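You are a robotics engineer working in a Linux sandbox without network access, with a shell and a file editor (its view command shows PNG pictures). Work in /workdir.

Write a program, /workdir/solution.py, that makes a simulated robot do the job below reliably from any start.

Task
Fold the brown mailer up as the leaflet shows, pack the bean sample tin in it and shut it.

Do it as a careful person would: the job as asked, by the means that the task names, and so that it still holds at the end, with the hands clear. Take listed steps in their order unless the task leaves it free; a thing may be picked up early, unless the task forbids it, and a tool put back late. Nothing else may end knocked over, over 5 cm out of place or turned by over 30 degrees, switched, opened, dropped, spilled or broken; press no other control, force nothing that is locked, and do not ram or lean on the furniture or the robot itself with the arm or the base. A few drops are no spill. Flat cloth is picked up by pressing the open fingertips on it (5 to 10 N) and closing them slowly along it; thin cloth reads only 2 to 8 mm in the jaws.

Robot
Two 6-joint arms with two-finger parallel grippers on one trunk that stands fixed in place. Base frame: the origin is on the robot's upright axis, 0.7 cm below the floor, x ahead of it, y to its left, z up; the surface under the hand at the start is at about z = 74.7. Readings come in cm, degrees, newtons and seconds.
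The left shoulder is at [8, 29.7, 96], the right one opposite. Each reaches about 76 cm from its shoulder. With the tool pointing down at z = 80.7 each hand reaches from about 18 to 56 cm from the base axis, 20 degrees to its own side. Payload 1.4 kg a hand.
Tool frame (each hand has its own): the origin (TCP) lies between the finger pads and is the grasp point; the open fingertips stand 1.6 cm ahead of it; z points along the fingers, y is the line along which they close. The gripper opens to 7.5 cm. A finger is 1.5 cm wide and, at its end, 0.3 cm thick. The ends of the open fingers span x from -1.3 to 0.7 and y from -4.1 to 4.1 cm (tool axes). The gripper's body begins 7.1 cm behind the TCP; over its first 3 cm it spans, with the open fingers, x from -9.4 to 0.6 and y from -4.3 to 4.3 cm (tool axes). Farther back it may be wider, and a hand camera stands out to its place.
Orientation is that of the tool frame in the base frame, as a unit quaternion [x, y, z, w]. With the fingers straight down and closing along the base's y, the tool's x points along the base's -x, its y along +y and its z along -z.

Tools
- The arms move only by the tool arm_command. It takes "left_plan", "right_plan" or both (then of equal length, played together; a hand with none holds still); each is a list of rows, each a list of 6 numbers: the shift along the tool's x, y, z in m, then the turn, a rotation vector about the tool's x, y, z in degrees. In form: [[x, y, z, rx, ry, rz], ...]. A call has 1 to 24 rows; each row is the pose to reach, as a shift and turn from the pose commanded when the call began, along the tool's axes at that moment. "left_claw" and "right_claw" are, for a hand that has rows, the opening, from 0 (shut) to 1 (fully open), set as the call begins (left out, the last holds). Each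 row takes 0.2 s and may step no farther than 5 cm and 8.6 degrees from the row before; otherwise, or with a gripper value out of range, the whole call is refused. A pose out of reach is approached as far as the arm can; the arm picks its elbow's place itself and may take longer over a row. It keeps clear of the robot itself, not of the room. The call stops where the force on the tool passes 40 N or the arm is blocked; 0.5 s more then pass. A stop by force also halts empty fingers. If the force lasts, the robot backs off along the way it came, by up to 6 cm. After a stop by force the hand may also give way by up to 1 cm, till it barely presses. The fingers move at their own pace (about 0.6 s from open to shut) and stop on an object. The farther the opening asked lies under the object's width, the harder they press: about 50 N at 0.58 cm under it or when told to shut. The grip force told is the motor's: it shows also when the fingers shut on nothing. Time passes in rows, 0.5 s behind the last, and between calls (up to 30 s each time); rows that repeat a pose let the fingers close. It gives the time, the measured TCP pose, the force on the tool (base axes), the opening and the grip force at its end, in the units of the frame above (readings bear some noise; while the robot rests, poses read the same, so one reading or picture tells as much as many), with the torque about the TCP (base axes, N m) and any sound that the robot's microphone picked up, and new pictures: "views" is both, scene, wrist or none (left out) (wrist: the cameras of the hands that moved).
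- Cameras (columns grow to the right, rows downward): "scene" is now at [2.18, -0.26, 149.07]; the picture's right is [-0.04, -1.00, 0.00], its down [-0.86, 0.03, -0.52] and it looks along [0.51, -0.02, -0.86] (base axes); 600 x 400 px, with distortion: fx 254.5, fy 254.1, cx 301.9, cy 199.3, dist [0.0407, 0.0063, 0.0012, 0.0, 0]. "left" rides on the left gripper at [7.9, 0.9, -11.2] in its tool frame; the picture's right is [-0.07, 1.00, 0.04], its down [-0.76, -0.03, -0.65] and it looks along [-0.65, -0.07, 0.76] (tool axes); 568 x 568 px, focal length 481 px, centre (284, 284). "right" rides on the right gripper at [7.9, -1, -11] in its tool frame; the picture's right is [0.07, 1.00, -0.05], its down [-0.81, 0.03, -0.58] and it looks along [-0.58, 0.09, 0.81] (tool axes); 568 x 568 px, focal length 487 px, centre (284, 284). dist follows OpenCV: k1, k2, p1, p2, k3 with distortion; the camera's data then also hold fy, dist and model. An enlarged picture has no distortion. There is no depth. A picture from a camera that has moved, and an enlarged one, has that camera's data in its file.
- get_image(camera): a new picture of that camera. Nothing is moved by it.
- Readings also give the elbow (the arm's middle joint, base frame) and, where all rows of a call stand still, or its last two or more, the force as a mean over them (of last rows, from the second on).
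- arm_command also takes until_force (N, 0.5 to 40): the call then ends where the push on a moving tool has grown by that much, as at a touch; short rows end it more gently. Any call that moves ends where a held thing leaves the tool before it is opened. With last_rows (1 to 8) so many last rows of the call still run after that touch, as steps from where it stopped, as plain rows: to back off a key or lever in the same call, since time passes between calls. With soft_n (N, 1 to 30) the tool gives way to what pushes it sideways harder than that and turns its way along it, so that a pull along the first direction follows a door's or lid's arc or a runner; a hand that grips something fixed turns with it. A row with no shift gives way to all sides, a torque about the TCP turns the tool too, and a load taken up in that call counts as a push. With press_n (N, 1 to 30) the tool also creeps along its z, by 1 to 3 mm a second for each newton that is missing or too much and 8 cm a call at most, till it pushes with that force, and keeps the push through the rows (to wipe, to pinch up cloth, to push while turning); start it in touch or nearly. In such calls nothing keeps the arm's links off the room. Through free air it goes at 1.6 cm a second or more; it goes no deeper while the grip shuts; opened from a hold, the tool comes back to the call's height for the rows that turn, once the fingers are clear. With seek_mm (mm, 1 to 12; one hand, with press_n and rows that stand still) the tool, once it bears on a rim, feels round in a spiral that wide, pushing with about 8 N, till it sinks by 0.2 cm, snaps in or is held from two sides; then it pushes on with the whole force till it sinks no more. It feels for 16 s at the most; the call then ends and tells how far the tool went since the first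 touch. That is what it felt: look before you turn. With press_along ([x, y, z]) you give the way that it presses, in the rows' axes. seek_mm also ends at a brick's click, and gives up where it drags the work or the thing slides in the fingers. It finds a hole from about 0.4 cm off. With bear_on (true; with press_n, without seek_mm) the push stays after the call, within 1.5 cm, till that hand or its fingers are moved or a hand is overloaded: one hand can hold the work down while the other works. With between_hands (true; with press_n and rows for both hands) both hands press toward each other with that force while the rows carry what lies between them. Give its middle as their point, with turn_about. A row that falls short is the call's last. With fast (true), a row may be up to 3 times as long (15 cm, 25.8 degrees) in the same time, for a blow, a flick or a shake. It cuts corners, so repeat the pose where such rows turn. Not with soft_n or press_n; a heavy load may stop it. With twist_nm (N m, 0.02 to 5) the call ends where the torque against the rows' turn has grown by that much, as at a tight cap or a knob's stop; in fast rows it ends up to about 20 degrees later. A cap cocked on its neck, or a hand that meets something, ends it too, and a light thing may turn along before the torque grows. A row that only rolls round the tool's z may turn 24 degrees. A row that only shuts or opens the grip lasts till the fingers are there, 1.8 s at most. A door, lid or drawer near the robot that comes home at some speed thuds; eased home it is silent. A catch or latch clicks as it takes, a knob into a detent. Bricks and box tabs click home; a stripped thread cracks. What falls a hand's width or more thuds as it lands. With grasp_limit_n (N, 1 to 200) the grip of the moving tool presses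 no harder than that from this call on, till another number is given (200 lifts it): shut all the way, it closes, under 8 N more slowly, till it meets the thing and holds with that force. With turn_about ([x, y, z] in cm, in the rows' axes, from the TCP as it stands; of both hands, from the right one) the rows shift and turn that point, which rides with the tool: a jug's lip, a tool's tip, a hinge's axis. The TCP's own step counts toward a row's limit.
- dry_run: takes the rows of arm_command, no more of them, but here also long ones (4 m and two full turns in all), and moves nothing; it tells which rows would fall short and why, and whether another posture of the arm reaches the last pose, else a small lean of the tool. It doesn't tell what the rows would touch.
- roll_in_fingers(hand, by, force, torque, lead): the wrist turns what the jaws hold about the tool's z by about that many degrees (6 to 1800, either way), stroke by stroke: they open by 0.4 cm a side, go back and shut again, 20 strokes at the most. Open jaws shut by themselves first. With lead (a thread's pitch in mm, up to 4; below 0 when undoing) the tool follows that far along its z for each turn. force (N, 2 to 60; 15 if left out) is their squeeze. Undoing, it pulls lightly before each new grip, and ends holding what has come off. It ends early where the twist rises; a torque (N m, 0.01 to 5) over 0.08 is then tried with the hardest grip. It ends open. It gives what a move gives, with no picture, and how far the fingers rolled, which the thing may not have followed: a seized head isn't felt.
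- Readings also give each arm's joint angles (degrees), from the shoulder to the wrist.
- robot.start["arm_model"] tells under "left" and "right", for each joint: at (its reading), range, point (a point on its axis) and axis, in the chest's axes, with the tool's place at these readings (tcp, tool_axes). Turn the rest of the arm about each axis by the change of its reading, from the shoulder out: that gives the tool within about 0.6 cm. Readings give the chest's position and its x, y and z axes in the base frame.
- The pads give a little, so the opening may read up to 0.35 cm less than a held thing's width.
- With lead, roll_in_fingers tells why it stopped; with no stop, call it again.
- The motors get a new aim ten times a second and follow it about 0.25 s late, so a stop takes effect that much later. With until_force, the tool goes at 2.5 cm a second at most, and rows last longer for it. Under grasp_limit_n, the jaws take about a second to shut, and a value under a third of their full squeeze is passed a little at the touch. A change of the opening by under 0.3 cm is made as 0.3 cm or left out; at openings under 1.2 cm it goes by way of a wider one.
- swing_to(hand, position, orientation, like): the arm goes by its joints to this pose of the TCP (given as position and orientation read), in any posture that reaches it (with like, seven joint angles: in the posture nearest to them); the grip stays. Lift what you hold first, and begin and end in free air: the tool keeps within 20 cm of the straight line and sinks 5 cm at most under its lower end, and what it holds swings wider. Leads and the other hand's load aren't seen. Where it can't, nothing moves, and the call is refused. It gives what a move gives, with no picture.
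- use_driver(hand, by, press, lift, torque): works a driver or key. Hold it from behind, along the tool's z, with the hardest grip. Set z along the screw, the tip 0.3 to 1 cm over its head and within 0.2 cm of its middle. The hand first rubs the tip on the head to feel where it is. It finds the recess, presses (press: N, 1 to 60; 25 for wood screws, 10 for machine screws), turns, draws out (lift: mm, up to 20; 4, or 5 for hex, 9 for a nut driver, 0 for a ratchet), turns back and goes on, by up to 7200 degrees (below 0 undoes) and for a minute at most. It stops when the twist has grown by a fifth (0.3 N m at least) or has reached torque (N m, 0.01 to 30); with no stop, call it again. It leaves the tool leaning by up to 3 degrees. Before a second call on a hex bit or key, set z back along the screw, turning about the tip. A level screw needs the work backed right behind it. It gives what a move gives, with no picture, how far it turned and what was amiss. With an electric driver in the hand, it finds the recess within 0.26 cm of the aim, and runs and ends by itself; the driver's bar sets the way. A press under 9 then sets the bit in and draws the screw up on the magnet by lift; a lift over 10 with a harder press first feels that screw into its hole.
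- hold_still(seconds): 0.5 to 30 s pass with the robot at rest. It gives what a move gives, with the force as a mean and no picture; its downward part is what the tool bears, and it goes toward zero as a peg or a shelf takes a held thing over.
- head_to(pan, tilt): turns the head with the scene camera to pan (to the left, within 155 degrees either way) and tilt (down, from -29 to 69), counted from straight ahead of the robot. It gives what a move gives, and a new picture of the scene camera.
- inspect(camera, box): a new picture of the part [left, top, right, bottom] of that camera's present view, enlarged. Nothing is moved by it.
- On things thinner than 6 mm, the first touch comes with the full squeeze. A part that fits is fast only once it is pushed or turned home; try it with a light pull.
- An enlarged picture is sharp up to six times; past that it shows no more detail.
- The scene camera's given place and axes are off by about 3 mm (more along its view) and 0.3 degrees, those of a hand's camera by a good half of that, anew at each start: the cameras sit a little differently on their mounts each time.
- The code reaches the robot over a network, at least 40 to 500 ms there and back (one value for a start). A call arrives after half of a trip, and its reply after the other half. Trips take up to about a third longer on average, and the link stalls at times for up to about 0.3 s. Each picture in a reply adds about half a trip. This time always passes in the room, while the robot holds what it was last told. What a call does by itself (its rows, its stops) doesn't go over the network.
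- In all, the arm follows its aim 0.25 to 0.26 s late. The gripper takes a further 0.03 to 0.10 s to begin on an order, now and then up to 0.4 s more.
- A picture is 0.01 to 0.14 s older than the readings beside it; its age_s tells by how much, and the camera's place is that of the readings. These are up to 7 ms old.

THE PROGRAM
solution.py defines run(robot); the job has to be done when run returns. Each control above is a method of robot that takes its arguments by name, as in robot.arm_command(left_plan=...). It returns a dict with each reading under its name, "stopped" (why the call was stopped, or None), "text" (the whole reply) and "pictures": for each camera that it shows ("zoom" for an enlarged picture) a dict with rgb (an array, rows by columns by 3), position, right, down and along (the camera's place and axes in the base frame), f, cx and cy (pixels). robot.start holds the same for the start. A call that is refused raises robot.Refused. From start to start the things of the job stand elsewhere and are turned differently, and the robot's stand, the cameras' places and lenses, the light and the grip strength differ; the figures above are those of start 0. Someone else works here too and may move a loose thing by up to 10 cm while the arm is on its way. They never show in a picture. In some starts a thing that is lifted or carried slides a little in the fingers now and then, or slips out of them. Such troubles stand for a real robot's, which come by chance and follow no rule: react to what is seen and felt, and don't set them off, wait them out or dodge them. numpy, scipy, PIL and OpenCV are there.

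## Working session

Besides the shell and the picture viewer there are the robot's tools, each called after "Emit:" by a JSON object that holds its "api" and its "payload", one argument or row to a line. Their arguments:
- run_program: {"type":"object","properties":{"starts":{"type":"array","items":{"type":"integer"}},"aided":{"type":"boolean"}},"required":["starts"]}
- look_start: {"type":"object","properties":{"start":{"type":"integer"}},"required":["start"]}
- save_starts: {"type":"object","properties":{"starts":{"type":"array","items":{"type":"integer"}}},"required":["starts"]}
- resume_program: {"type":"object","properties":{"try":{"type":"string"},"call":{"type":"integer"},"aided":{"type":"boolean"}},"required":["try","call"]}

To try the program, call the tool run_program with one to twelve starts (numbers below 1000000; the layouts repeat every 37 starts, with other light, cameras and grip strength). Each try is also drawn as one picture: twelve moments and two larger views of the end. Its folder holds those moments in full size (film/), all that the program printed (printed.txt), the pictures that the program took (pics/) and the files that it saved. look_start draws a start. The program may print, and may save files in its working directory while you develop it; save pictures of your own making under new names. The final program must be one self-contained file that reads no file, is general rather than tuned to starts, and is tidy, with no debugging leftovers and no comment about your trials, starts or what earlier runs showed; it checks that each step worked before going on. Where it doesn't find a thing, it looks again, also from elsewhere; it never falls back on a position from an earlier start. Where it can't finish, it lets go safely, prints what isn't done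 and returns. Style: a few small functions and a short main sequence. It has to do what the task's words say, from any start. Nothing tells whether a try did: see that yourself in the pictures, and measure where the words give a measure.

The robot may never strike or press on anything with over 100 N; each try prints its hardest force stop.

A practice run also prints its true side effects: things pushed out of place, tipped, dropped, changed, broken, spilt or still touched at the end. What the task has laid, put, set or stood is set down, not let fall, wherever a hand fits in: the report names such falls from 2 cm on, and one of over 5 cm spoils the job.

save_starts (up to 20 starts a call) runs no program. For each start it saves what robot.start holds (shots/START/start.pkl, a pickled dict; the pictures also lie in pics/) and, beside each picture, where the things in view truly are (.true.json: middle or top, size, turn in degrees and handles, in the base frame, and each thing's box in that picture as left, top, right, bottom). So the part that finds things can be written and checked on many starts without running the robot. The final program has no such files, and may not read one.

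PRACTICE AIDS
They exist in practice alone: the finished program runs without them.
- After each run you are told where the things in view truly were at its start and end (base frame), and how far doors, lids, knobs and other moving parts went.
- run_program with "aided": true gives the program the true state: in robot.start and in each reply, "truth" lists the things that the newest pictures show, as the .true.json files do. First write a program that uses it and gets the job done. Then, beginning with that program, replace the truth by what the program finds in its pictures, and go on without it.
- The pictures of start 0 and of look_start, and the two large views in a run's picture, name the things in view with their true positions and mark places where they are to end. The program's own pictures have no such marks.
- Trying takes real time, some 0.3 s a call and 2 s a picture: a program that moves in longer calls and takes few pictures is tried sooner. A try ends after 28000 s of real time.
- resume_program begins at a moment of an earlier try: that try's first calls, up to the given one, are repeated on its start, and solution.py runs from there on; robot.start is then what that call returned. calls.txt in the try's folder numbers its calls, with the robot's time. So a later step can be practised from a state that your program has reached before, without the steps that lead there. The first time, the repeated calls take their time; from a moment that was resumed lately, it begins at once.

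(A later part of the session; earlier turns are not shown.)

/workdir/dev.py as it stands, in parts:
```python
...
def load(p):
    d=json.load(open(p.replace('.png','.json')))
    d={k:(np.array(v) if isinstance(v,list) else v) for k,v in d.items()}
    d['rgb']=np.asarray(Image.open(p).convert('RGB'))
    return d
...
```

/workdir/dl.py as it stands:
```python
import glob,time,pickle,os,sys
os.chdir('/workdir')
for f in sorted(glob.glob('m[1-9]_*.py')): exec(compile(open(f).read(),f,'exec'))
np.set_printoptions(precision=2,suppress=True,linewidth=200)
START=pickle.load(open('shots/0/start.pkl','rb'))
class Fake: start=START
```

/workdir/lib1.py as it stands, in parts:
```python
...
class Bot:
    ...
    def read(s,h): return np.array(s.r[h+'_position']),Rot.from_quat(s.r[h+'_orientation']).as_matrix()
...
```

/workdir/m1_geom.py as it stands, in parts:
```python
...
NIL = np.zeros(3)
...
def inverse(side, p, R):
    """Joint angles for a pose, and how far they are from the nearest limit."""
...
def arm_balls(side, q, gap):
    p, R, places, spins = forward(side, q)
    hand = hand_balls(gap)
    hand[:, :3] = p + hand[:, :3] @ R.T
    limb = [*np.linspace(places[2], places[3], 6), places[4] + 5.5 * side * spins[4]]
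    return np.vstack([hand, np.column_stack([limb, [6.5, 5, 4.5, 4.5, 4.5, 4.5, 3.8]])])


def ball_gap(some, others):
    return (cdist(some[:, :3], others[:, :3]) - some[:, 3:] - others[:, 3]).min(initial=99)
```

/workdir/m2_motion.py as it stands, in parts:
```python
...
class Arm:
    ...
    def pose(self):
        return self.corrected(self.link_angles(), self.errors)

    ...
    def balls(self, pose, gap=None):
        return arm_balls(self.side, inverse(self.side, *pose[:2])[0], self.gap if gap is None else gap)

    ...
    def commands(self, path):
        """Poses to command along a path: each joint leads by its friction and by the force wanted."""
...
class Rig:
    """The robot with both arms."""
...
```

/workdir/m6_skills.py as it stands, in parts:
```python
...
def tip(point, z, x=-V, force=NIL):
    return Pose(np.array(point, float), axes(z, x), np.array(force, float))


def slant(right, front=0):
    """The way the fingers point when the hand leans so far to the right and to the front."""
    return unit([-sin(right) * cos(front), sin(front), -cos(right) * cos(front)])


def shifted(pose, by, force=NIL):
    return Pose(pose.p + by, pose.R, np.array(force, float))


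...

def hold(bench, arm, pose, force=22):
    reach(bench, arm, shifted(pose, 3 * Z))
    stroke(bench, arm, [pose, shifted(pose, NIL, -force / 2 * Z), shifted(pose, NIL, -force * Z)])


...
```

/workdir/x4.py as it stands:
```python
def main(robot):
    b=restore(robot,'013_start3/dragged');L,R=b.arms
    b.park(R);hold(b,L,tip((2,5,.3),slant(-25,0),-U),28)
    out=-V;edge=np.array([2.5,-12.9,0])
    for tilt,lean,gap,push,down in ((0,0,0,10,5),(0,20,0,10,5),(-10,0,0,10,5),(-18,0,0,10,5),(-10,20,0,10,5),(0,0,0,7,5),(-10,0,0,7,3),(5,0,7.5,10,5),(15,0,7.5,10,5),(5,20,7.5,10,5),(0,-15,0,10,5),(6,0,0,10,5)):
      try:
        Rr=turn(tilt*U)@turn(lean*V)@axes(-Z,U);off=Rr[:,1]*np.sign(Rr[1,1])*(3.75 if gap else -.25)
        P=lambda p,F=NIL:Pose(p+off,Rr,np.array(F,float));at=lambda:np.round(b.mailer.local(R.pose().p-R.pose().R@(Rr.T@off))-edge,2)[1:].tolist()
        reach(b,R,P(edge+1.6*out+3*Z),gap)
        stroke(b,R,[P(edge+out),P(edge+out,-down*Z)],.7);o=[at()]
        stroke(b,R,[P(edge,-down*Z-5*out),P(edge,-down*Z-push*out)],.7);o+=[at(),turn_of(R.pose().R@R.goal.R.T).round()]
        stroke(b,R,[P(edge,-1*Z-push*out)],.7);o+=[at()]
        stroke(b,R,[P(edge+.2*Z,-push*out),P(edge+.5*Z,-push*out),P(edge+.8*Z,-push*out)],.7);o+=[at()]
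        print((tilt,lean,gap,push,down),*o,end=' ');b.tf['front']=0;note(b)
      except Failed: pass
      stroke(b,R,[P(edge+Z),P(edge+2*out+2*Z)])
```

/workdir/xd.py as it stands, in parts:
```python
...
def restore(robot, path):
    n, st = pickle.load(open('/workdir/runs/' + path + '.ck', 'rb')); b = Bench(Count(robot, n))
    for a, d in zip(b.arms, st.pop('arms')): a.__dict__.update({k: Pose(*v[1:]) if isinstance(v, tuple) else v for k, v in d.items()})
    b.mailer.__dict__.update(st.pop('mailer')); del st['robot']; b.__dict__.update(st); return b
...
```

```bash
cd /workdir && cat > /tmp/a.py <<'E'
exec(open('/workdir/dl.py').read())
D=pickle.load(open('runs/019_start3/dry.pkl','rb'));print({d[2][:110] for d in D[:3]+D[-3:]})
for grp in (0,1):
    o=[];ok=[]
    for k,g,t,l,gap,p in D:
        if (k==5)!=grp: continue
        A=arm_balls(1,inverse(1,*l)[0],gap);B=arm_balls(-1,inverse(-1,*p)[0],0)
        G=cdist(A[:,:3],B[:,:3])-A[:,3:]-B[:,3];i=np.unravel_index(G.argmin(),G.shape)
        x,_,z,r=B.T;j=(np.hypot(np.maximum(x-15.5,0),np.maximum(z-89.3,0))-r).argmin()
        (o if 'meet' in t else ok).append((round(float(g),1),(int(j),int(z[j])) if grp else (int(i[0]),int(i[1]))))
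    print('hit',len(o),sorted(o)[-16:]);print('ok',len(ok),sorted(ok)[:16])
E
python3 /tmp/a.py
```

```text
{"right hand would fall short: row 1 (row 1: the arm would meet the robot's body; short by 2.5 cm and 7.0 degree", 'right hand would fall short: row 1 (row 1: the arm would meet the other arm; short by 2.4 cm and 2.0 degrees; ', 'every row is in reach', 'right hand would fall short: row 1 (row 1: the arm would meet the other arm; short by 6.5 cm and 49.0 degrees;'}
hit 25 [(-1.0, (40, 25)), (-1.0, (40, 47)), (-0.7, (26, 29)), (-0.6, (47, 34)), (-0.4, (22, 12)), (-0.3, (47, 28)), (-0.2, (47, 34)), (-0.2, (47, 47)), (-0.1, (47, 47)), (0.1, (32, 47)), (0.4, (40, 47)), (0.8, (46, 47)), (1.9, (40, 31)), (2.8, (40, 31)), (4.2, (40, 12)), (4.7, (32, 32))]
ok 175 [(-2.0, (8, 12)), (-2.0, (26, 25)), (-2.0, (35, 40)), (-1.9, (32, 12)), (-1.8, (8, 12)), (-1.8, (22, 25)), (-1.8, (25, 40)), (-1.7, (22, 11)), (-1.7, (26, 34)), (-1.7, (40, 29)), (-1.7, (40, 34)), (-1.7, (40, 40)), (-1.6, (8, 31)), (-1.5, (11, 32)), (-1.4, (32, 34)), (-1.4, (33, 31))]
hit 28 [(-1.6, (34, 89)), (-1.2, (9, 84)), (-1.1, (6, 88)), (-0.8, (3, 88)), (-0.8, (3, 88)), (-0.8, (3, 88)), (-0.8, (3, 88)), (-0.8, (3, 89)), (-0.8, (6, 89)), (-0.7, (9, 89)), (-0.7, (16, 88)), (-0.7, (26, 86)), (-0.6, (16, 89)), (-0.5, (0, 89)), (-0.4, (0, 81)), (0.7, (40, 92))]
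ok 62 [(-1.7, (28, 89)), (-1.5, (34, 89)), (-1.5, (40, 90)), (-1.2, (40, 89)), (-1.1, (19, 89)), (-0.8, (40, 90)), (-0.6, (40, 88)), (-0.5, (0, 87)), (-0.3, (2, 89)), (-0.3, (40, 91)), (-0.2, (28, 90)), (-0.0, (7, 89)), (0.0, (40, 91)), (0.1, (40, 88)), (0.3, (40, 81)), (0.4, (6, 90))]
```

```bash
cd /workdir
cat >> xd.py <<'E'
_send = Rig.send
def send(self, commands, options):
    n = max(map(len, commands.values())); P = [commands.get(a, [a.command] * n) for a in self.arms]
    g = [ball_gap(self.left.balls(l), self.right.balls(r)) for l, r in zip(*P)]; k = int(np.argmin(g))
    if g[k] < 1:
        A, B = self.left.balls(P[0][k]), self.right.balls(P[1][k]); G = cdist(A[:, :3], B[:, :3]) - A[:, 3:] - B[:, 3]
        print('  ARMS %.1f' % g[k], *np.unravel_index(G.argmin(), G.shape))
    for a in commands:
        q, m = min((inverse(a.side, *c[:2]) for c in commands[a]), key=lambda t: t[1])
        if m < 1: print('  LIMIT', a.name, q)
    return _send(self, commands, options)
Rig.send = send
E
python3 - <<'E'
s=open('m6_skills.py').read()
s=s.replace("def hold(bench, arm, pose, force=22):","def hold(bench, arm, pose, force=22, against=NIL):").replace("shifted(pose, NIL, -force * Z)])","shifted(pose, NIL, against - force * Z)])")
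open('m6_skills.py','w').write(s)
s=open('x4.py').read()
s=s.replace("hold(b,L,tip((2,5,.3),slant(-25,0),-U),28)","hold(b,L,tip((-1,4,.3),slant(-35,0),-U),24,-4*V)")
open('x4.py','w').write(s)
E
./mk x4.py
```

```text
(no output)
```

Emit:
{"api": "resume_program", "payload": {
  "try": "013_start3",
  "call": 102,
  "aided": true
}}

```text
start 3: the program ran to its end; ended at 300 s after 16 calls; force stops 0; side effects: roast box is still touched; picture: runs/020_start3/film.png
truly, at the start (base frame, cm): brown mailer middle [37.5, -1.5, 75.0], turned -86.0 degrees; bean sample tin middle [57.6, -26.7, 76.5], turned -24.0 degrees; brown mailer inside top [37.9, -1.5, 75.1], turned -86.0 degrees; brown mailer right inner wall middle [38.9, -22.4, 75.0], turned to 0.0 degrees (shut 90.0, open 0.0); brown mailer right wall top middle [38.6, -18.9, 75.0], turned to 0.0 degrees (shut 90.0, open 0.0); brown mailer right outer wall middle [38.4, -15.5, 75.0], turned to 0.0 degrees (shut 90.0, open 0.0); brown mailer right front ear middle [28.7, -15.6, 75.0], turned to -0.0 degrees (shut 90.0, open 0.0); brown mailer left front ear middle [26.9, 11.3, 75.0], turned to -0.0 degrees (shut 90.0, open 0.0); brown mailer front wall middle [27.7, -2.2, 75.0], turned to 0.0 degrees (shut 90.0, open 0.0); brown mailer right back ear middle [48.0, -14.3, 75.0], turned to 0.0 degrees (shut 90.0, open 0.0); brown mailer left outer wall middle [36.5, 12.5, 75.0], turned to 0.0 degrees (shut 90.0, open 0.0); brown mailer left wall top middle [36.3, 15.9, 75.0], turned to 0.0 degrees (shut 90.0, open 0.0); brown mailer left inner wall middle [36.1, 19.4, 75.0], turned to 0.0 degrees (shut 90.0, open 0.0); brown mailer left back ear middle [46.2, 12.6, 75.0],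 turned to 0.0 degrees (shut 90.0, open 0.0); brown mailer back wall middle [47.3, -0.8, 75.0], turned to -0.0 degrees (shut 90.0, open 0.0); brown mailer right lid wing middle [57.8, -12.2, 75.0], turned to 0.0 degrees (shut 90.0, open 0.0)
truly, at the end (base frame, cm): brown mailer middle [40.8, 3.0, 75.0], turned -90.0 degrees; bean sample tin middle [57.6, -26.7, 76.5], turned -24.0 degrees; brown mailer back wall middle [50.6, 3.1, 75.0], turned to 0.0 degrees (shut 90.0, open 0.0); brown mailer front wall middle [31.0, 3.0, 75.0], turned to 0.6 degrees (shut 90.0, open 0.0); brown mailer left outer wall middle [40.7, 17.0, 75.0], turned to 0.0 degrees (shut 90.0, open 0.0); brown mailer right front ear middle [31.1, -10.5, 75.0], turned to 0.0 degrees (shut 90.0, open 0.0); brown mailer left back ear middle [50.4, 16.5, 75.0], turned to 0.0 degrees (shut 90.0, open 0.0); brown mailer left wall top middle [40.7, 20.5, 75.0], turned to 0.0 degrees (shut 90.0, open 0.0); brown mailer lid middle [60.2, 3.1, 75.0], turned to -0.0 degrees (shut 90.0, open 0.0); brown mailer right outer wall middle [40.8, -11.0, 75.0], turned to 0.0 degrees (shut 90.0, open 0.0); brown mailer right back ear middle [50.5, -10.4, 75.0], turned to 0.0 degrees (shut 90.0, open 0.0); brown mailer left front ear middle [31.0, 16.5, 75.0], turned to 0.0 degrees (shut 90.0, open 0.0); brown mailer left lid wing middle [60.3, 15.1, 75.0], turned to 0.0 degrees (shut 90.0, open 0.0); brown mailer left inner wall middle [40.7, 23.9, 75.0], turned to 0.0 degrees (shut 90.0, open 0.0); brown mailer right lid wing middle [60.4, -9.0, 75.0], turned to 0.0 degrees (shut 90.0, open 0.0); brown mailer right inner wall middle [40.8, -17.9, 75.0], turned to 0.0 degrees (shut 90.0, open 0.0)
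truly, parts that move: brown mailer right inner wall turns from 90 (shut) to 0 (open) degrees: 0 at the start, 0 to 0 on the way, 0 at the end; brown mailer right wall top turns from 90 (shut) to 0 (open) degrees: 0 at the start, 0 to 0.2 on the way, 0.2 at the end; brown mailer right outer wall turns from 90 (shut) to 0 (open) degrees: 0 at the start, 0 to 0 on the way, 0 at the end; brown mailer right front ear turns from 90 (shut) to 0 (open) degrees: -0 at the start, -0 to -0 on the way, 0 at the end; brown mailer left front ear turns from 90 (shut) to 0 (open) degrees: -0 at the start, -0 to -0 on the way, 0 at the end; brown mailer front wall turns from 90 (shut) to 0 (open) degrees: 0 at the start, 0 to 4.3 on the way, 0.6 at the end; brown mailer right back ear turns from 90 (shut) to 0 (open) degrees: 0 at the start, 0 to 0 on the way, 0 at the end; brown mailer left outer wall turns from 90 (shut) to 0 (open) degrees: 0 at the start, 0 to 0 on the way, 0 at the end
  ARMS 0.8 44 47
  ARMS 0.8 32 18
  ARMS 0.4 32 15
  ARMS 0.2 32 0
(0, 20, 0, 10, 5) [-1.25, -0.08] [0.46, -0.04] [-1. -0. -1.] [0.48, -0.01] [0.57, 0.51] 115  front=4 
  ARMS -1.0 44 47
  >> right hand out of reach, approached as far as the arm can: row 13 (row 13: the arm would meet the other arm; short by 0.3 cm and 3.0 degrees)
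  ARMS -2.1 45 47
  >> right hand out of reach, approached as far as the arm can: row 1 (row 1: the arm would meet the other arm; short by 1.5 cm and 3.0 degrees)
EXC Failed('the right hand was stopped') [('main', 858), ('stroke', 711)]
```

```bash
cd /workdir && ls && wc -l m*.py x*.py
```

```text
dev.py
dl.py
lib1.py
m1_geom.py
m2_motion.py
m3_model.py
m4_vision.py
m5_bench.py
m6_skills.py
mk
model0.py
mont.py
old
pics
runs
shots
solution.py
start0
x1.py
x2.py
x3.py
x4.py
x5.py
xd.py
  136 m1_geom.py
  127 m2_motion.py
   82 m3_model.py
  205 m4_vision.py
  137 m5_bench.py
   80 m6_skills.py
   27 model0.py
   17 mont.py
   17 x1.py
   18 x2.py
   22 x3.py
   16 x4.py
   16 x5.py
   75 xd.py
  975 total
```

```bash
cd /workdir && cat m1_geom.py m2_motion.py m3_model.py
```

```text
"""Fold the brown mailer as its leaflet shows, pack the bean sample tin and shut it.

Lengths are in cm, angles in degrees, forces in N. A hand's position is that of its fingertips.
The mailer's own axes: U to its right, V towards its lid, Z up, from the table under its middle.
"""
from collections import namedtuple
from itertools import product

import cv2
import numpy as np
from scipy.ndimage import map_coordinates
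from scipy.optimize import least_squares
from scipy.spatial.distance import cdist
from scipy.spatial.transform import Rotation

U, V, Z = np.eye(3)
NIL = np.zeros(3)
Pose = namedtuple('Pose', 'p R force', defaults=[NIL])


class Failed(Exception):
    """A step could not be done."""


# ---------------------------------------------------------------- geometry

def sin(a):
    return np.sin(np.radians(a))


def cos(a):
    return np.cos(np.radians(a))


def atan(y, x):
    return np.degrees(np.arctan2(y, x))


def norm(v):
    return np.linalg.norm(v, axis=-1)


def unit(v):
    return np.asarray(v, float) / norm(v)[..., None]


def turn(vector):
    return cv2.Rodrigues(np.radians(np.asarray(vector, float)))[0]


def turn_of(R):
    return Rotation.from_matrix(R).as_rotvec(degrees=True)


def axes(z, x):
    """The orientation with this z axis whose x axis is nearest to x."""
    z = unit(z)
    y = unit(np.cross(z, x))
    return np.column_stack([np.cross(y, z), y, z])


def between(a, b, count):
    """So many even steps from pose a to pose b, without a itself."""
    swing = turn_of(a.R.T @ b.R)
    return [Pose(a.p + k * (b.p - a.p), a.R @ turn(k * swing), a.force + k * (b.force - a.force))
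            for k in np.arange(1, count + 1) / count]


def step_count(a, b, shift, angle):
    return int(max(norm(b.p - a.p) / shift, norm(turn_of(a.R.T @ b.R)) / angle)) + 1


# ---------------------------------------------------------------- the arms

UPPER_ARM, FOREARM, WRIST, ELBOW_BEND = 26.4, 25.22, 7.39, 14.1
TOOL = np.array([4.4, 0, 18.4])
TCP_TO_TIP = 1.6
MOUNT_FRONT, MOUNT_TOP, MOUNT_SHADOW = 15.5, 89.3, 22
JOINT_LOW = np.array([-148, -88, 2, -88, 2, -118])
JOINT_HIGH = np.array([173, 118, 175, 88, 178, 118])


def shoulder(side):
    return np.array([6, 30 * side, 96.])


def inverse(side, p, R):
    """Joint angles for a pose, and how far they are from the nearest limit."""
    d = p - R @ TOOL - shoulder(side)
    heading = atan(d[1], d[0])
    out, across, _ = turn(heading * Z).T
    pitch = atan(R[:, 2] @ out, R[2, 2]) % 360
    yaw = np.degrees(np.arcsin(np.clip(R[:, 2] @ across, -1, 1)))
    r, h = d @ out - 2 - WRIST * sin(pitch), d[2] - WRIST * cos(pitch)
    fold = (r * r + h * h - UPPER_ARM ** 2 - FOREARM ** 2) / (2 * UPPER_ARM * FOREARM)
    elbow = np.degrees(np.arccos(np.clip(fold, -1, 1)))
    lift = atan(r, h) - atan(FOREARM * sin(elbow), UPPER_ARM + FOREARM * cos(elbow))
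    x = cos(pitch) * out - sin(pitch) * Z
    q = np.array([-side * heading, lift, elbow + ELBOW_BEND, pitch - lift - elbow - ELBOW_BEND,
                  90 + side * yaw, side * atan(x @ R[:, 1], x @ R[:, 0])])
    return q, min(*(q - JOINT_LOW), *(JOINT_HIGH - q), 5 * (UPPER_ARM + FOREARM - np.hypot(r, h)))


def forward(side, q):
    """Position and orientation at these joint angles, with the joints' places and axes."""
    out, across, _ = turn(-side * q[0] * Z).T
    pitch = q[1:4].sum()
    slopes = np.array([90, q[1], q[1] + q[2] - ELBOW_BEND, pitch, pitch + 90])[:, None]
    links = sin(slopes) * out + cos(slopes) * Z
    places = shoulder(side) + np.cumsum([NIL, *links[:4] * [[2], [UPPER_ARM], [FOREARM], [WRIST]], NIL], 0)
    R = np.column_stack([links[4], across, links[3]]) @ turn(side * (90 - q[4]) * U) @ turn(-side * q[5] * Z)
    return (places[-1] + R @ TOOL, R, places,
            np.array([-side * Z, across, across, across, -side * links[4], -side * R[:, 2]]))


def hand_balls(gap):
    """Balls (x, y, z, radius) that make up a gripper and its camera, in the hand's axes."""
    finger = [(0, .15, .5, .5), (0, .3, 1.5, .6), (-1.3, .3, 1.5, .6), *((x, .45, 3, .75) for x in (-.1, -1.5, -2.8)),
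              *((x, 1, 5, 1.1) for x in (-.5, -2.5, -4.6)), *((x, 1.4, 7, 1.5) for x in (-.8, -3.2, -5.6, -8))]
    return np.array([(x, s * (gap / 2 + y), -back, r) for s in (1, -1) for x, y, back, r in finger]
                    + [(x, y, -9.1, 1.9) for x in (-1, -4.4, -7.8) for y in (-3, 0, 3)]
                    + [(-4.4, 0, -back, 3.1) for back in (12, 15, 18.4)]
                    + [(1, 0, -13.5, 1.3), (4, 0, -13.5, 1.3), (7.9, 0, -12.7, 2.5)])


def arm_balls(side, q, gap):
    p, R, places, spins = forward(side, q)
    hand = hand_balls(gap)
    hand[:, :3] = p + hand[:, :3] @ R.T
    limb = [*np.linspace(places[2], places[3], 6), places[4] + 5.5 * side * spins[4]]
    return np.vstack([hand, np.column_stack([limb, [6.5, 5, 4.5, 4.5, 4.5, 4.5, 3.8]])])


def ball_gap(some, others):
    return (cdist(some[:, :3], others[:, :3]) - some[:, 3:] - others[:, 3]).min(initial=99)


STIFFNESS = np.radians([80, 80, 80, 10, 10, 10]) * 100
FRICTION = np.array([.42, 1.65, 1.0, 1.4, 1.1, 1.0])
PLAY = np.array([.16, .1, 0, .15, .22, .33])
USUAL_ERRORS = -.45 * np.isin(np.arange(24), (8, 9))
ERROR_SPREAD = np.repeat([2.5, 2.5, .3, .3, .6, .2, .15, .2], 3)
MID_JOINTS = np.array([25, 35, 75, 65, 90, 0])


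class Arm:
    """One soft arm: where it truly is, and what to command so that it gets to a pose."""

    def __init__(self, name, side, reading):
        self.name, self.side = name, side
        self.errors, self.friction, self.sag = USUAL_ERRORS, FRICTION, np.zeros(6)
        self.take(reading)
        self.command = self.read
        self.goal = self.pose()

    def take(self, reading):
        R = Rotation.from_quat(reading[self.name + '_orientation']).as_matrix()
        self.read = Pose(reading[self.name + '_position'] + TCP_TO_TIP * R[:, 2], R)
        self.gap = reading[self.name + '_finger_gap']
        self.q = inverse(self.side, *self.read[:2])[0]

    def dead_band(self, q):
        return self.friction * [1, np.clip(.6 + .65 * sin(q[1]), .5, 1.3), 1, 1, 1, 1]

    def lag(self):
        return inverse(self.side, *self.command[:2])[0] - self.q + self.sag

    def link_angles(self):
        return self.q - PLAY * np.clip(self.lag() / FRICTION, -1, 1)

    def corrected(self, q, errors):
        """The true pose at these angles; errors are joint zeros, joint gains, the shoulder's shift and tilt."""
        p, R = forward(self.side, q + errors[:6] + errors[6:12] * (q - MID_JOINTS) / 50)[:2]
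        tilt = turn(errors[15:18])
        return Pose(tilt @ (p - shoulder(self.side)) + shoulder(self.side) + errors[12:15], tilt @ R)

    def pose(self):
        return self.corrected(self.link_angles(), self.errors)

    def angles_for(self, pose):
        back, root = turn(-self.errors[15:18]), shoulder(self.side)
        q, margin = inverse(self.side, back @ (pose.p - self.errors[12:15] - root) + root, back @ pose.R)
        return q - self.errors[:6] - self.errors[6:12] * (q - MID_JOINTS) / 50, margin

    def balls(self, pose, gap=None):
        return arm_balls(self.side, inverse(self.side, *pose[:2])[0], self.gap if gap is None else gap)

    def learn_friction(self, rests):
        """Fit each joint's friction and sag to how far it trailed its command at these rests."""
        bands = np.array([self.dead_band(q) * np.sign(lag) * (abs(lag) > .4 * self.dead_band(q)) for q, lag in rests])
        lags = np.array([lag for _, lag in rests]) * (bands != 0)
        terms = [np.column_stack([band, band != 0]) for band in bands.T]
        scale, bias = np.transpose([np.linalg.solve(A.T @ A + np.eye(2), A.T @ extra)
                                    for A, extra in zip(terms, (lags - bands).T)])
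        self.friction, self.sag = self.friction * (1 + scale), self.sag - bias

    def commands(self, path):
        """Poses to command along a path: each joint leads by its friction and by the force wanted."""
        last, way, found = self.link_angles(), np.zeros(6), []
        for pose in path:
            q = self.angles_for(pose)[0]
            p, _, places, spins = forward(self.side, q)
            way, last = np.clip(.7 * way + (q - last) / .08, -1, 1), q
            push = np.cross(spins, p - places) @ pose.force / STIFFNESS
            lead = way * self.dead_band(q) + push
            found.append(Pose(*forward(self.side, q + lead + PLAY * np.clip(lead / FRICTION, -1, 1) - self.sag)[:2]))
        return found

    def rows(self, commands):
        p, R, _ = self.command
        return [[*((R.T @ (c.p - TCP_TO_TIP * c.R[:, 2] - p) + TCP_TO_TIP * Z) / 100).tolist(),
                 *turn_of(R.T @ c.R).tolist()] for c in commands]


class Rig:
    """The robot with both arms."""

    def __init__(self, robot):
        self.robot = robot
        self.arms = self.left, self.right = Arm('left', 1, robot.start), Arm('right', -1, robot.start)
        self.reply = robot.start

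    def take(self, reply):
        self.reply = reply
        for arm in self.arms:
            arm.take(reply)
        return reply

    def move(self, ways, step=2.5, gap=None, **options):
        """Lead each arm of ways through its poses, in step with the other. False if they were stopped."""
        paths = {arm: [arm.pose()._replace(force=arm.goal.force)] for arm in ways}
        for k in range(max(map(len, ways.values()))):
            goals = {arm: way[min(k, len(way) - 1)] for arm, way in ways.items()}
            count = max(step_count(paths[arm][-1], goals[arm], step, 2 + 1.5 * step) for arm in ways)
            for arm in ways:
                paths[arm] += between(paths[arm][-1], goals[arm], count)
                arm.goal = goals[arm]
        for path in paths.values():
            path.insert(-1, between(*path[-2:], 4)[2])
        commands = {arm: [arm.command] for arm in ways}
        for poses in zip(*(arm.commands(paths[arm][1:]) for arm in ways)):
            count = max(step_count(commands[arm][-1], pose, 4.6, 8.4) for arm, pose in zip(ways, poses))
            for arm, pose in zip(ways, poses):
                commands[arm] += between(commands[arm][-1], pose, count)
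        if gap is not None:
            options.update({arm.name + '_claw': min(1., gap / 7.5) for arm in ways})
        total = max(map(len, commands.values()))
        return all(self.send({arm: commands[arm][k:k + 24] for arm in ways}, options) for k in range(1, total, 24))

    def send(self, commands, options):
        plans = {arm.name + '_plan': arm.rows(poses) for arm, poses in commands.items()}
        reply = self.take(self.robot.arm_command(**plans, **options))
        done = not reply['stopped'] and 'out of reach' not in reply['text']
        for arm, poses in commands.items():
            arm.command = poses[-1] if done else arm.read
        return done

    def swing(self, arm, pose):
        """Go to a pose in free air by the joints; after it the commanded pose is known for sure."""
        self.take(self.robot.swing_to(hand=arm.name, position=(pose.p - TCP_TO_TIP * pose.R[:, 2]).tolist(),
                                      orientation=Rotation.from_matrix(pose.R).as_quat().tolist()))
        arm.command, arm.goal = pose, arm.pose()


# ---------------------------------------------------------------- the mailer

TABLE_GUESS = 74.2
TIN, LABEL = (12.5, 5.5, 3.4), (4.4, 7.5)
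CARD = .3
HALF_WIDTH, HALF_DEPTH, WALL = 10.85, 6.65, 6.25
Panel = namedtuple('Panel', 'parent hinge out corners')


def make_panels():
    """Each panel of the flat blank: its parent, a point of its crease, the way it extends, its corners."""
    def both(half):
        return half + [(-u, v) for u, v in half[::-1]]

    ear = [(10.5, 6.95), (16.3, 6.95), (16.65, 7.3), (16.65, 11.15), (14.2, 12.48), (10.5, 12.73)]
    table = {
        'base': (None, NIL, NIL, both([(10.85, -6.65), (10.85, 6.65)])),
        'front': ('base', 6.65, -V, both([(.4, -11.93), (.85, -12.28), (1.05, -12.9), (10.5, -12.9), (10.5, -6.65)])),
        'back': ('base', 6.65, V, both([(10.5, 6.65), (10.5, 12.9)])),
        'lid': ('back', 12.9, V, both([(9.7, 12.9), (9.7, 25.85)])),
        'tuck': ('lid', 25.85, V, both([(9.25, 25.85), (9.25, 29.3), (9.08, 30.2), (8.58, 30.93), (7.85, 31.43),
                                        (6.95, 31.6)]))}
    for side, s in (('right ', 1), ('left ', -1)):
        for name, (parent, crease, corners) in {
            'outer': ('base', 10.85, [(10.85, -6.65), (11.3, -6.8), (17.1, -6.8), (17.1, 6.8), (11.3, 6.8),
                                      (10.85, 6.65)]),
            'top': (side + 'outer', 17.1, [(17.1, -6.4), (17.8, -6.4), (17.8, 6.4), (17.1, 6.4)]),
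            'inner': (side + 'top', 17.8, [(u, v) for v, u in both([(6.4, 17.8), (6.08, 23.85), (4.75, 23.85),
                                                                    (4.5, 24.15), (2.45, 24.15), (2.2, 23.85)])]),
            'back ear': ('back', 10.5, ear),
            'front ear': ('front', 10.5, [(u, -v) for u, v in ear]),
            'wing': ('lid', 9.7, [(9.7, 13.2), (10.6, 13.36), (11.5, 13.85), (12.4, 14.62), (13.3, 15.72),
                                  (14.2, 17.1), (15.05, 18.7), (15.05, 23.35), (9.7, 25.25)])}.items():
            table[side + name] = (parent, crease, s * U, [(s * u, v) for u, v in corners])
    return {name: Panel(parent, crease * out + CARD / 2 * Z, out, np.array([(u, v, CARD / 2) for u, v in corners]))
            for name, (parent, crease, out, corners) in table.items()}


def cover(panel):
    """Points spread over a panel and along its rim."""
    corners = panel.corners
    rim = np.vstack([np.linspace(a, b, int(norm(b - a)) + 1, endpoint=False)
                     for a, b in zip(corners, np.roll(corners, -1, 0))])
    inside = [(u, v, CARD / 2) for u, v in product(np.arange(-24, 32, 1.2), repeat=2)
              if cv2.pointPolygonTest(np.float32(corners[:, :2]), (u, v), True) > .5]
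    return np.array([*rim, *inside])


PANELS = make_panels()
COVER = {name: cover(panel) for name, panel in PANELS.items()}


class Mailer:
    """Where the mailer lies (x, y, the table's z, yaw) and how far each crease is folded."""

    def __init__(self, place, folds=None):
        self.place, self.folds = np.array(place, float), dict(folds or dict.fromkeys(PANELS, 0.))

    def world(self, points):
        return self.place[:3] + points @ turn(self.place[3] * Z).T

    def local(self, points):
        return (points - self.place[:3]) @ turn(self.place[3] * Z)

    def hand(self, pose):
        R = turn(self.place[3] * Z)
        return Pose(self.world(pose.p), R @ pose.R, R @ pose.force)

    def folded(self, name, points):
        """Where points of a panel of the flat blank are now, in the mailer's axes."""
        while name != 'base':
            panel = PANELS[name]
            points = panel.hinge + (points - panel.hinge) @ turn(self.folds[name] * np.cross(panel.out, Z)).T
            name = panel.parent
        return points

    def balls(self):
        points = np.vstack([self.folded(name, COVER[name]) for name in PANELS])
        points = self.world(points[points[:, 2] > CARD])
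        return np.column_stack([points, np.full(len(points), CARD)])
```

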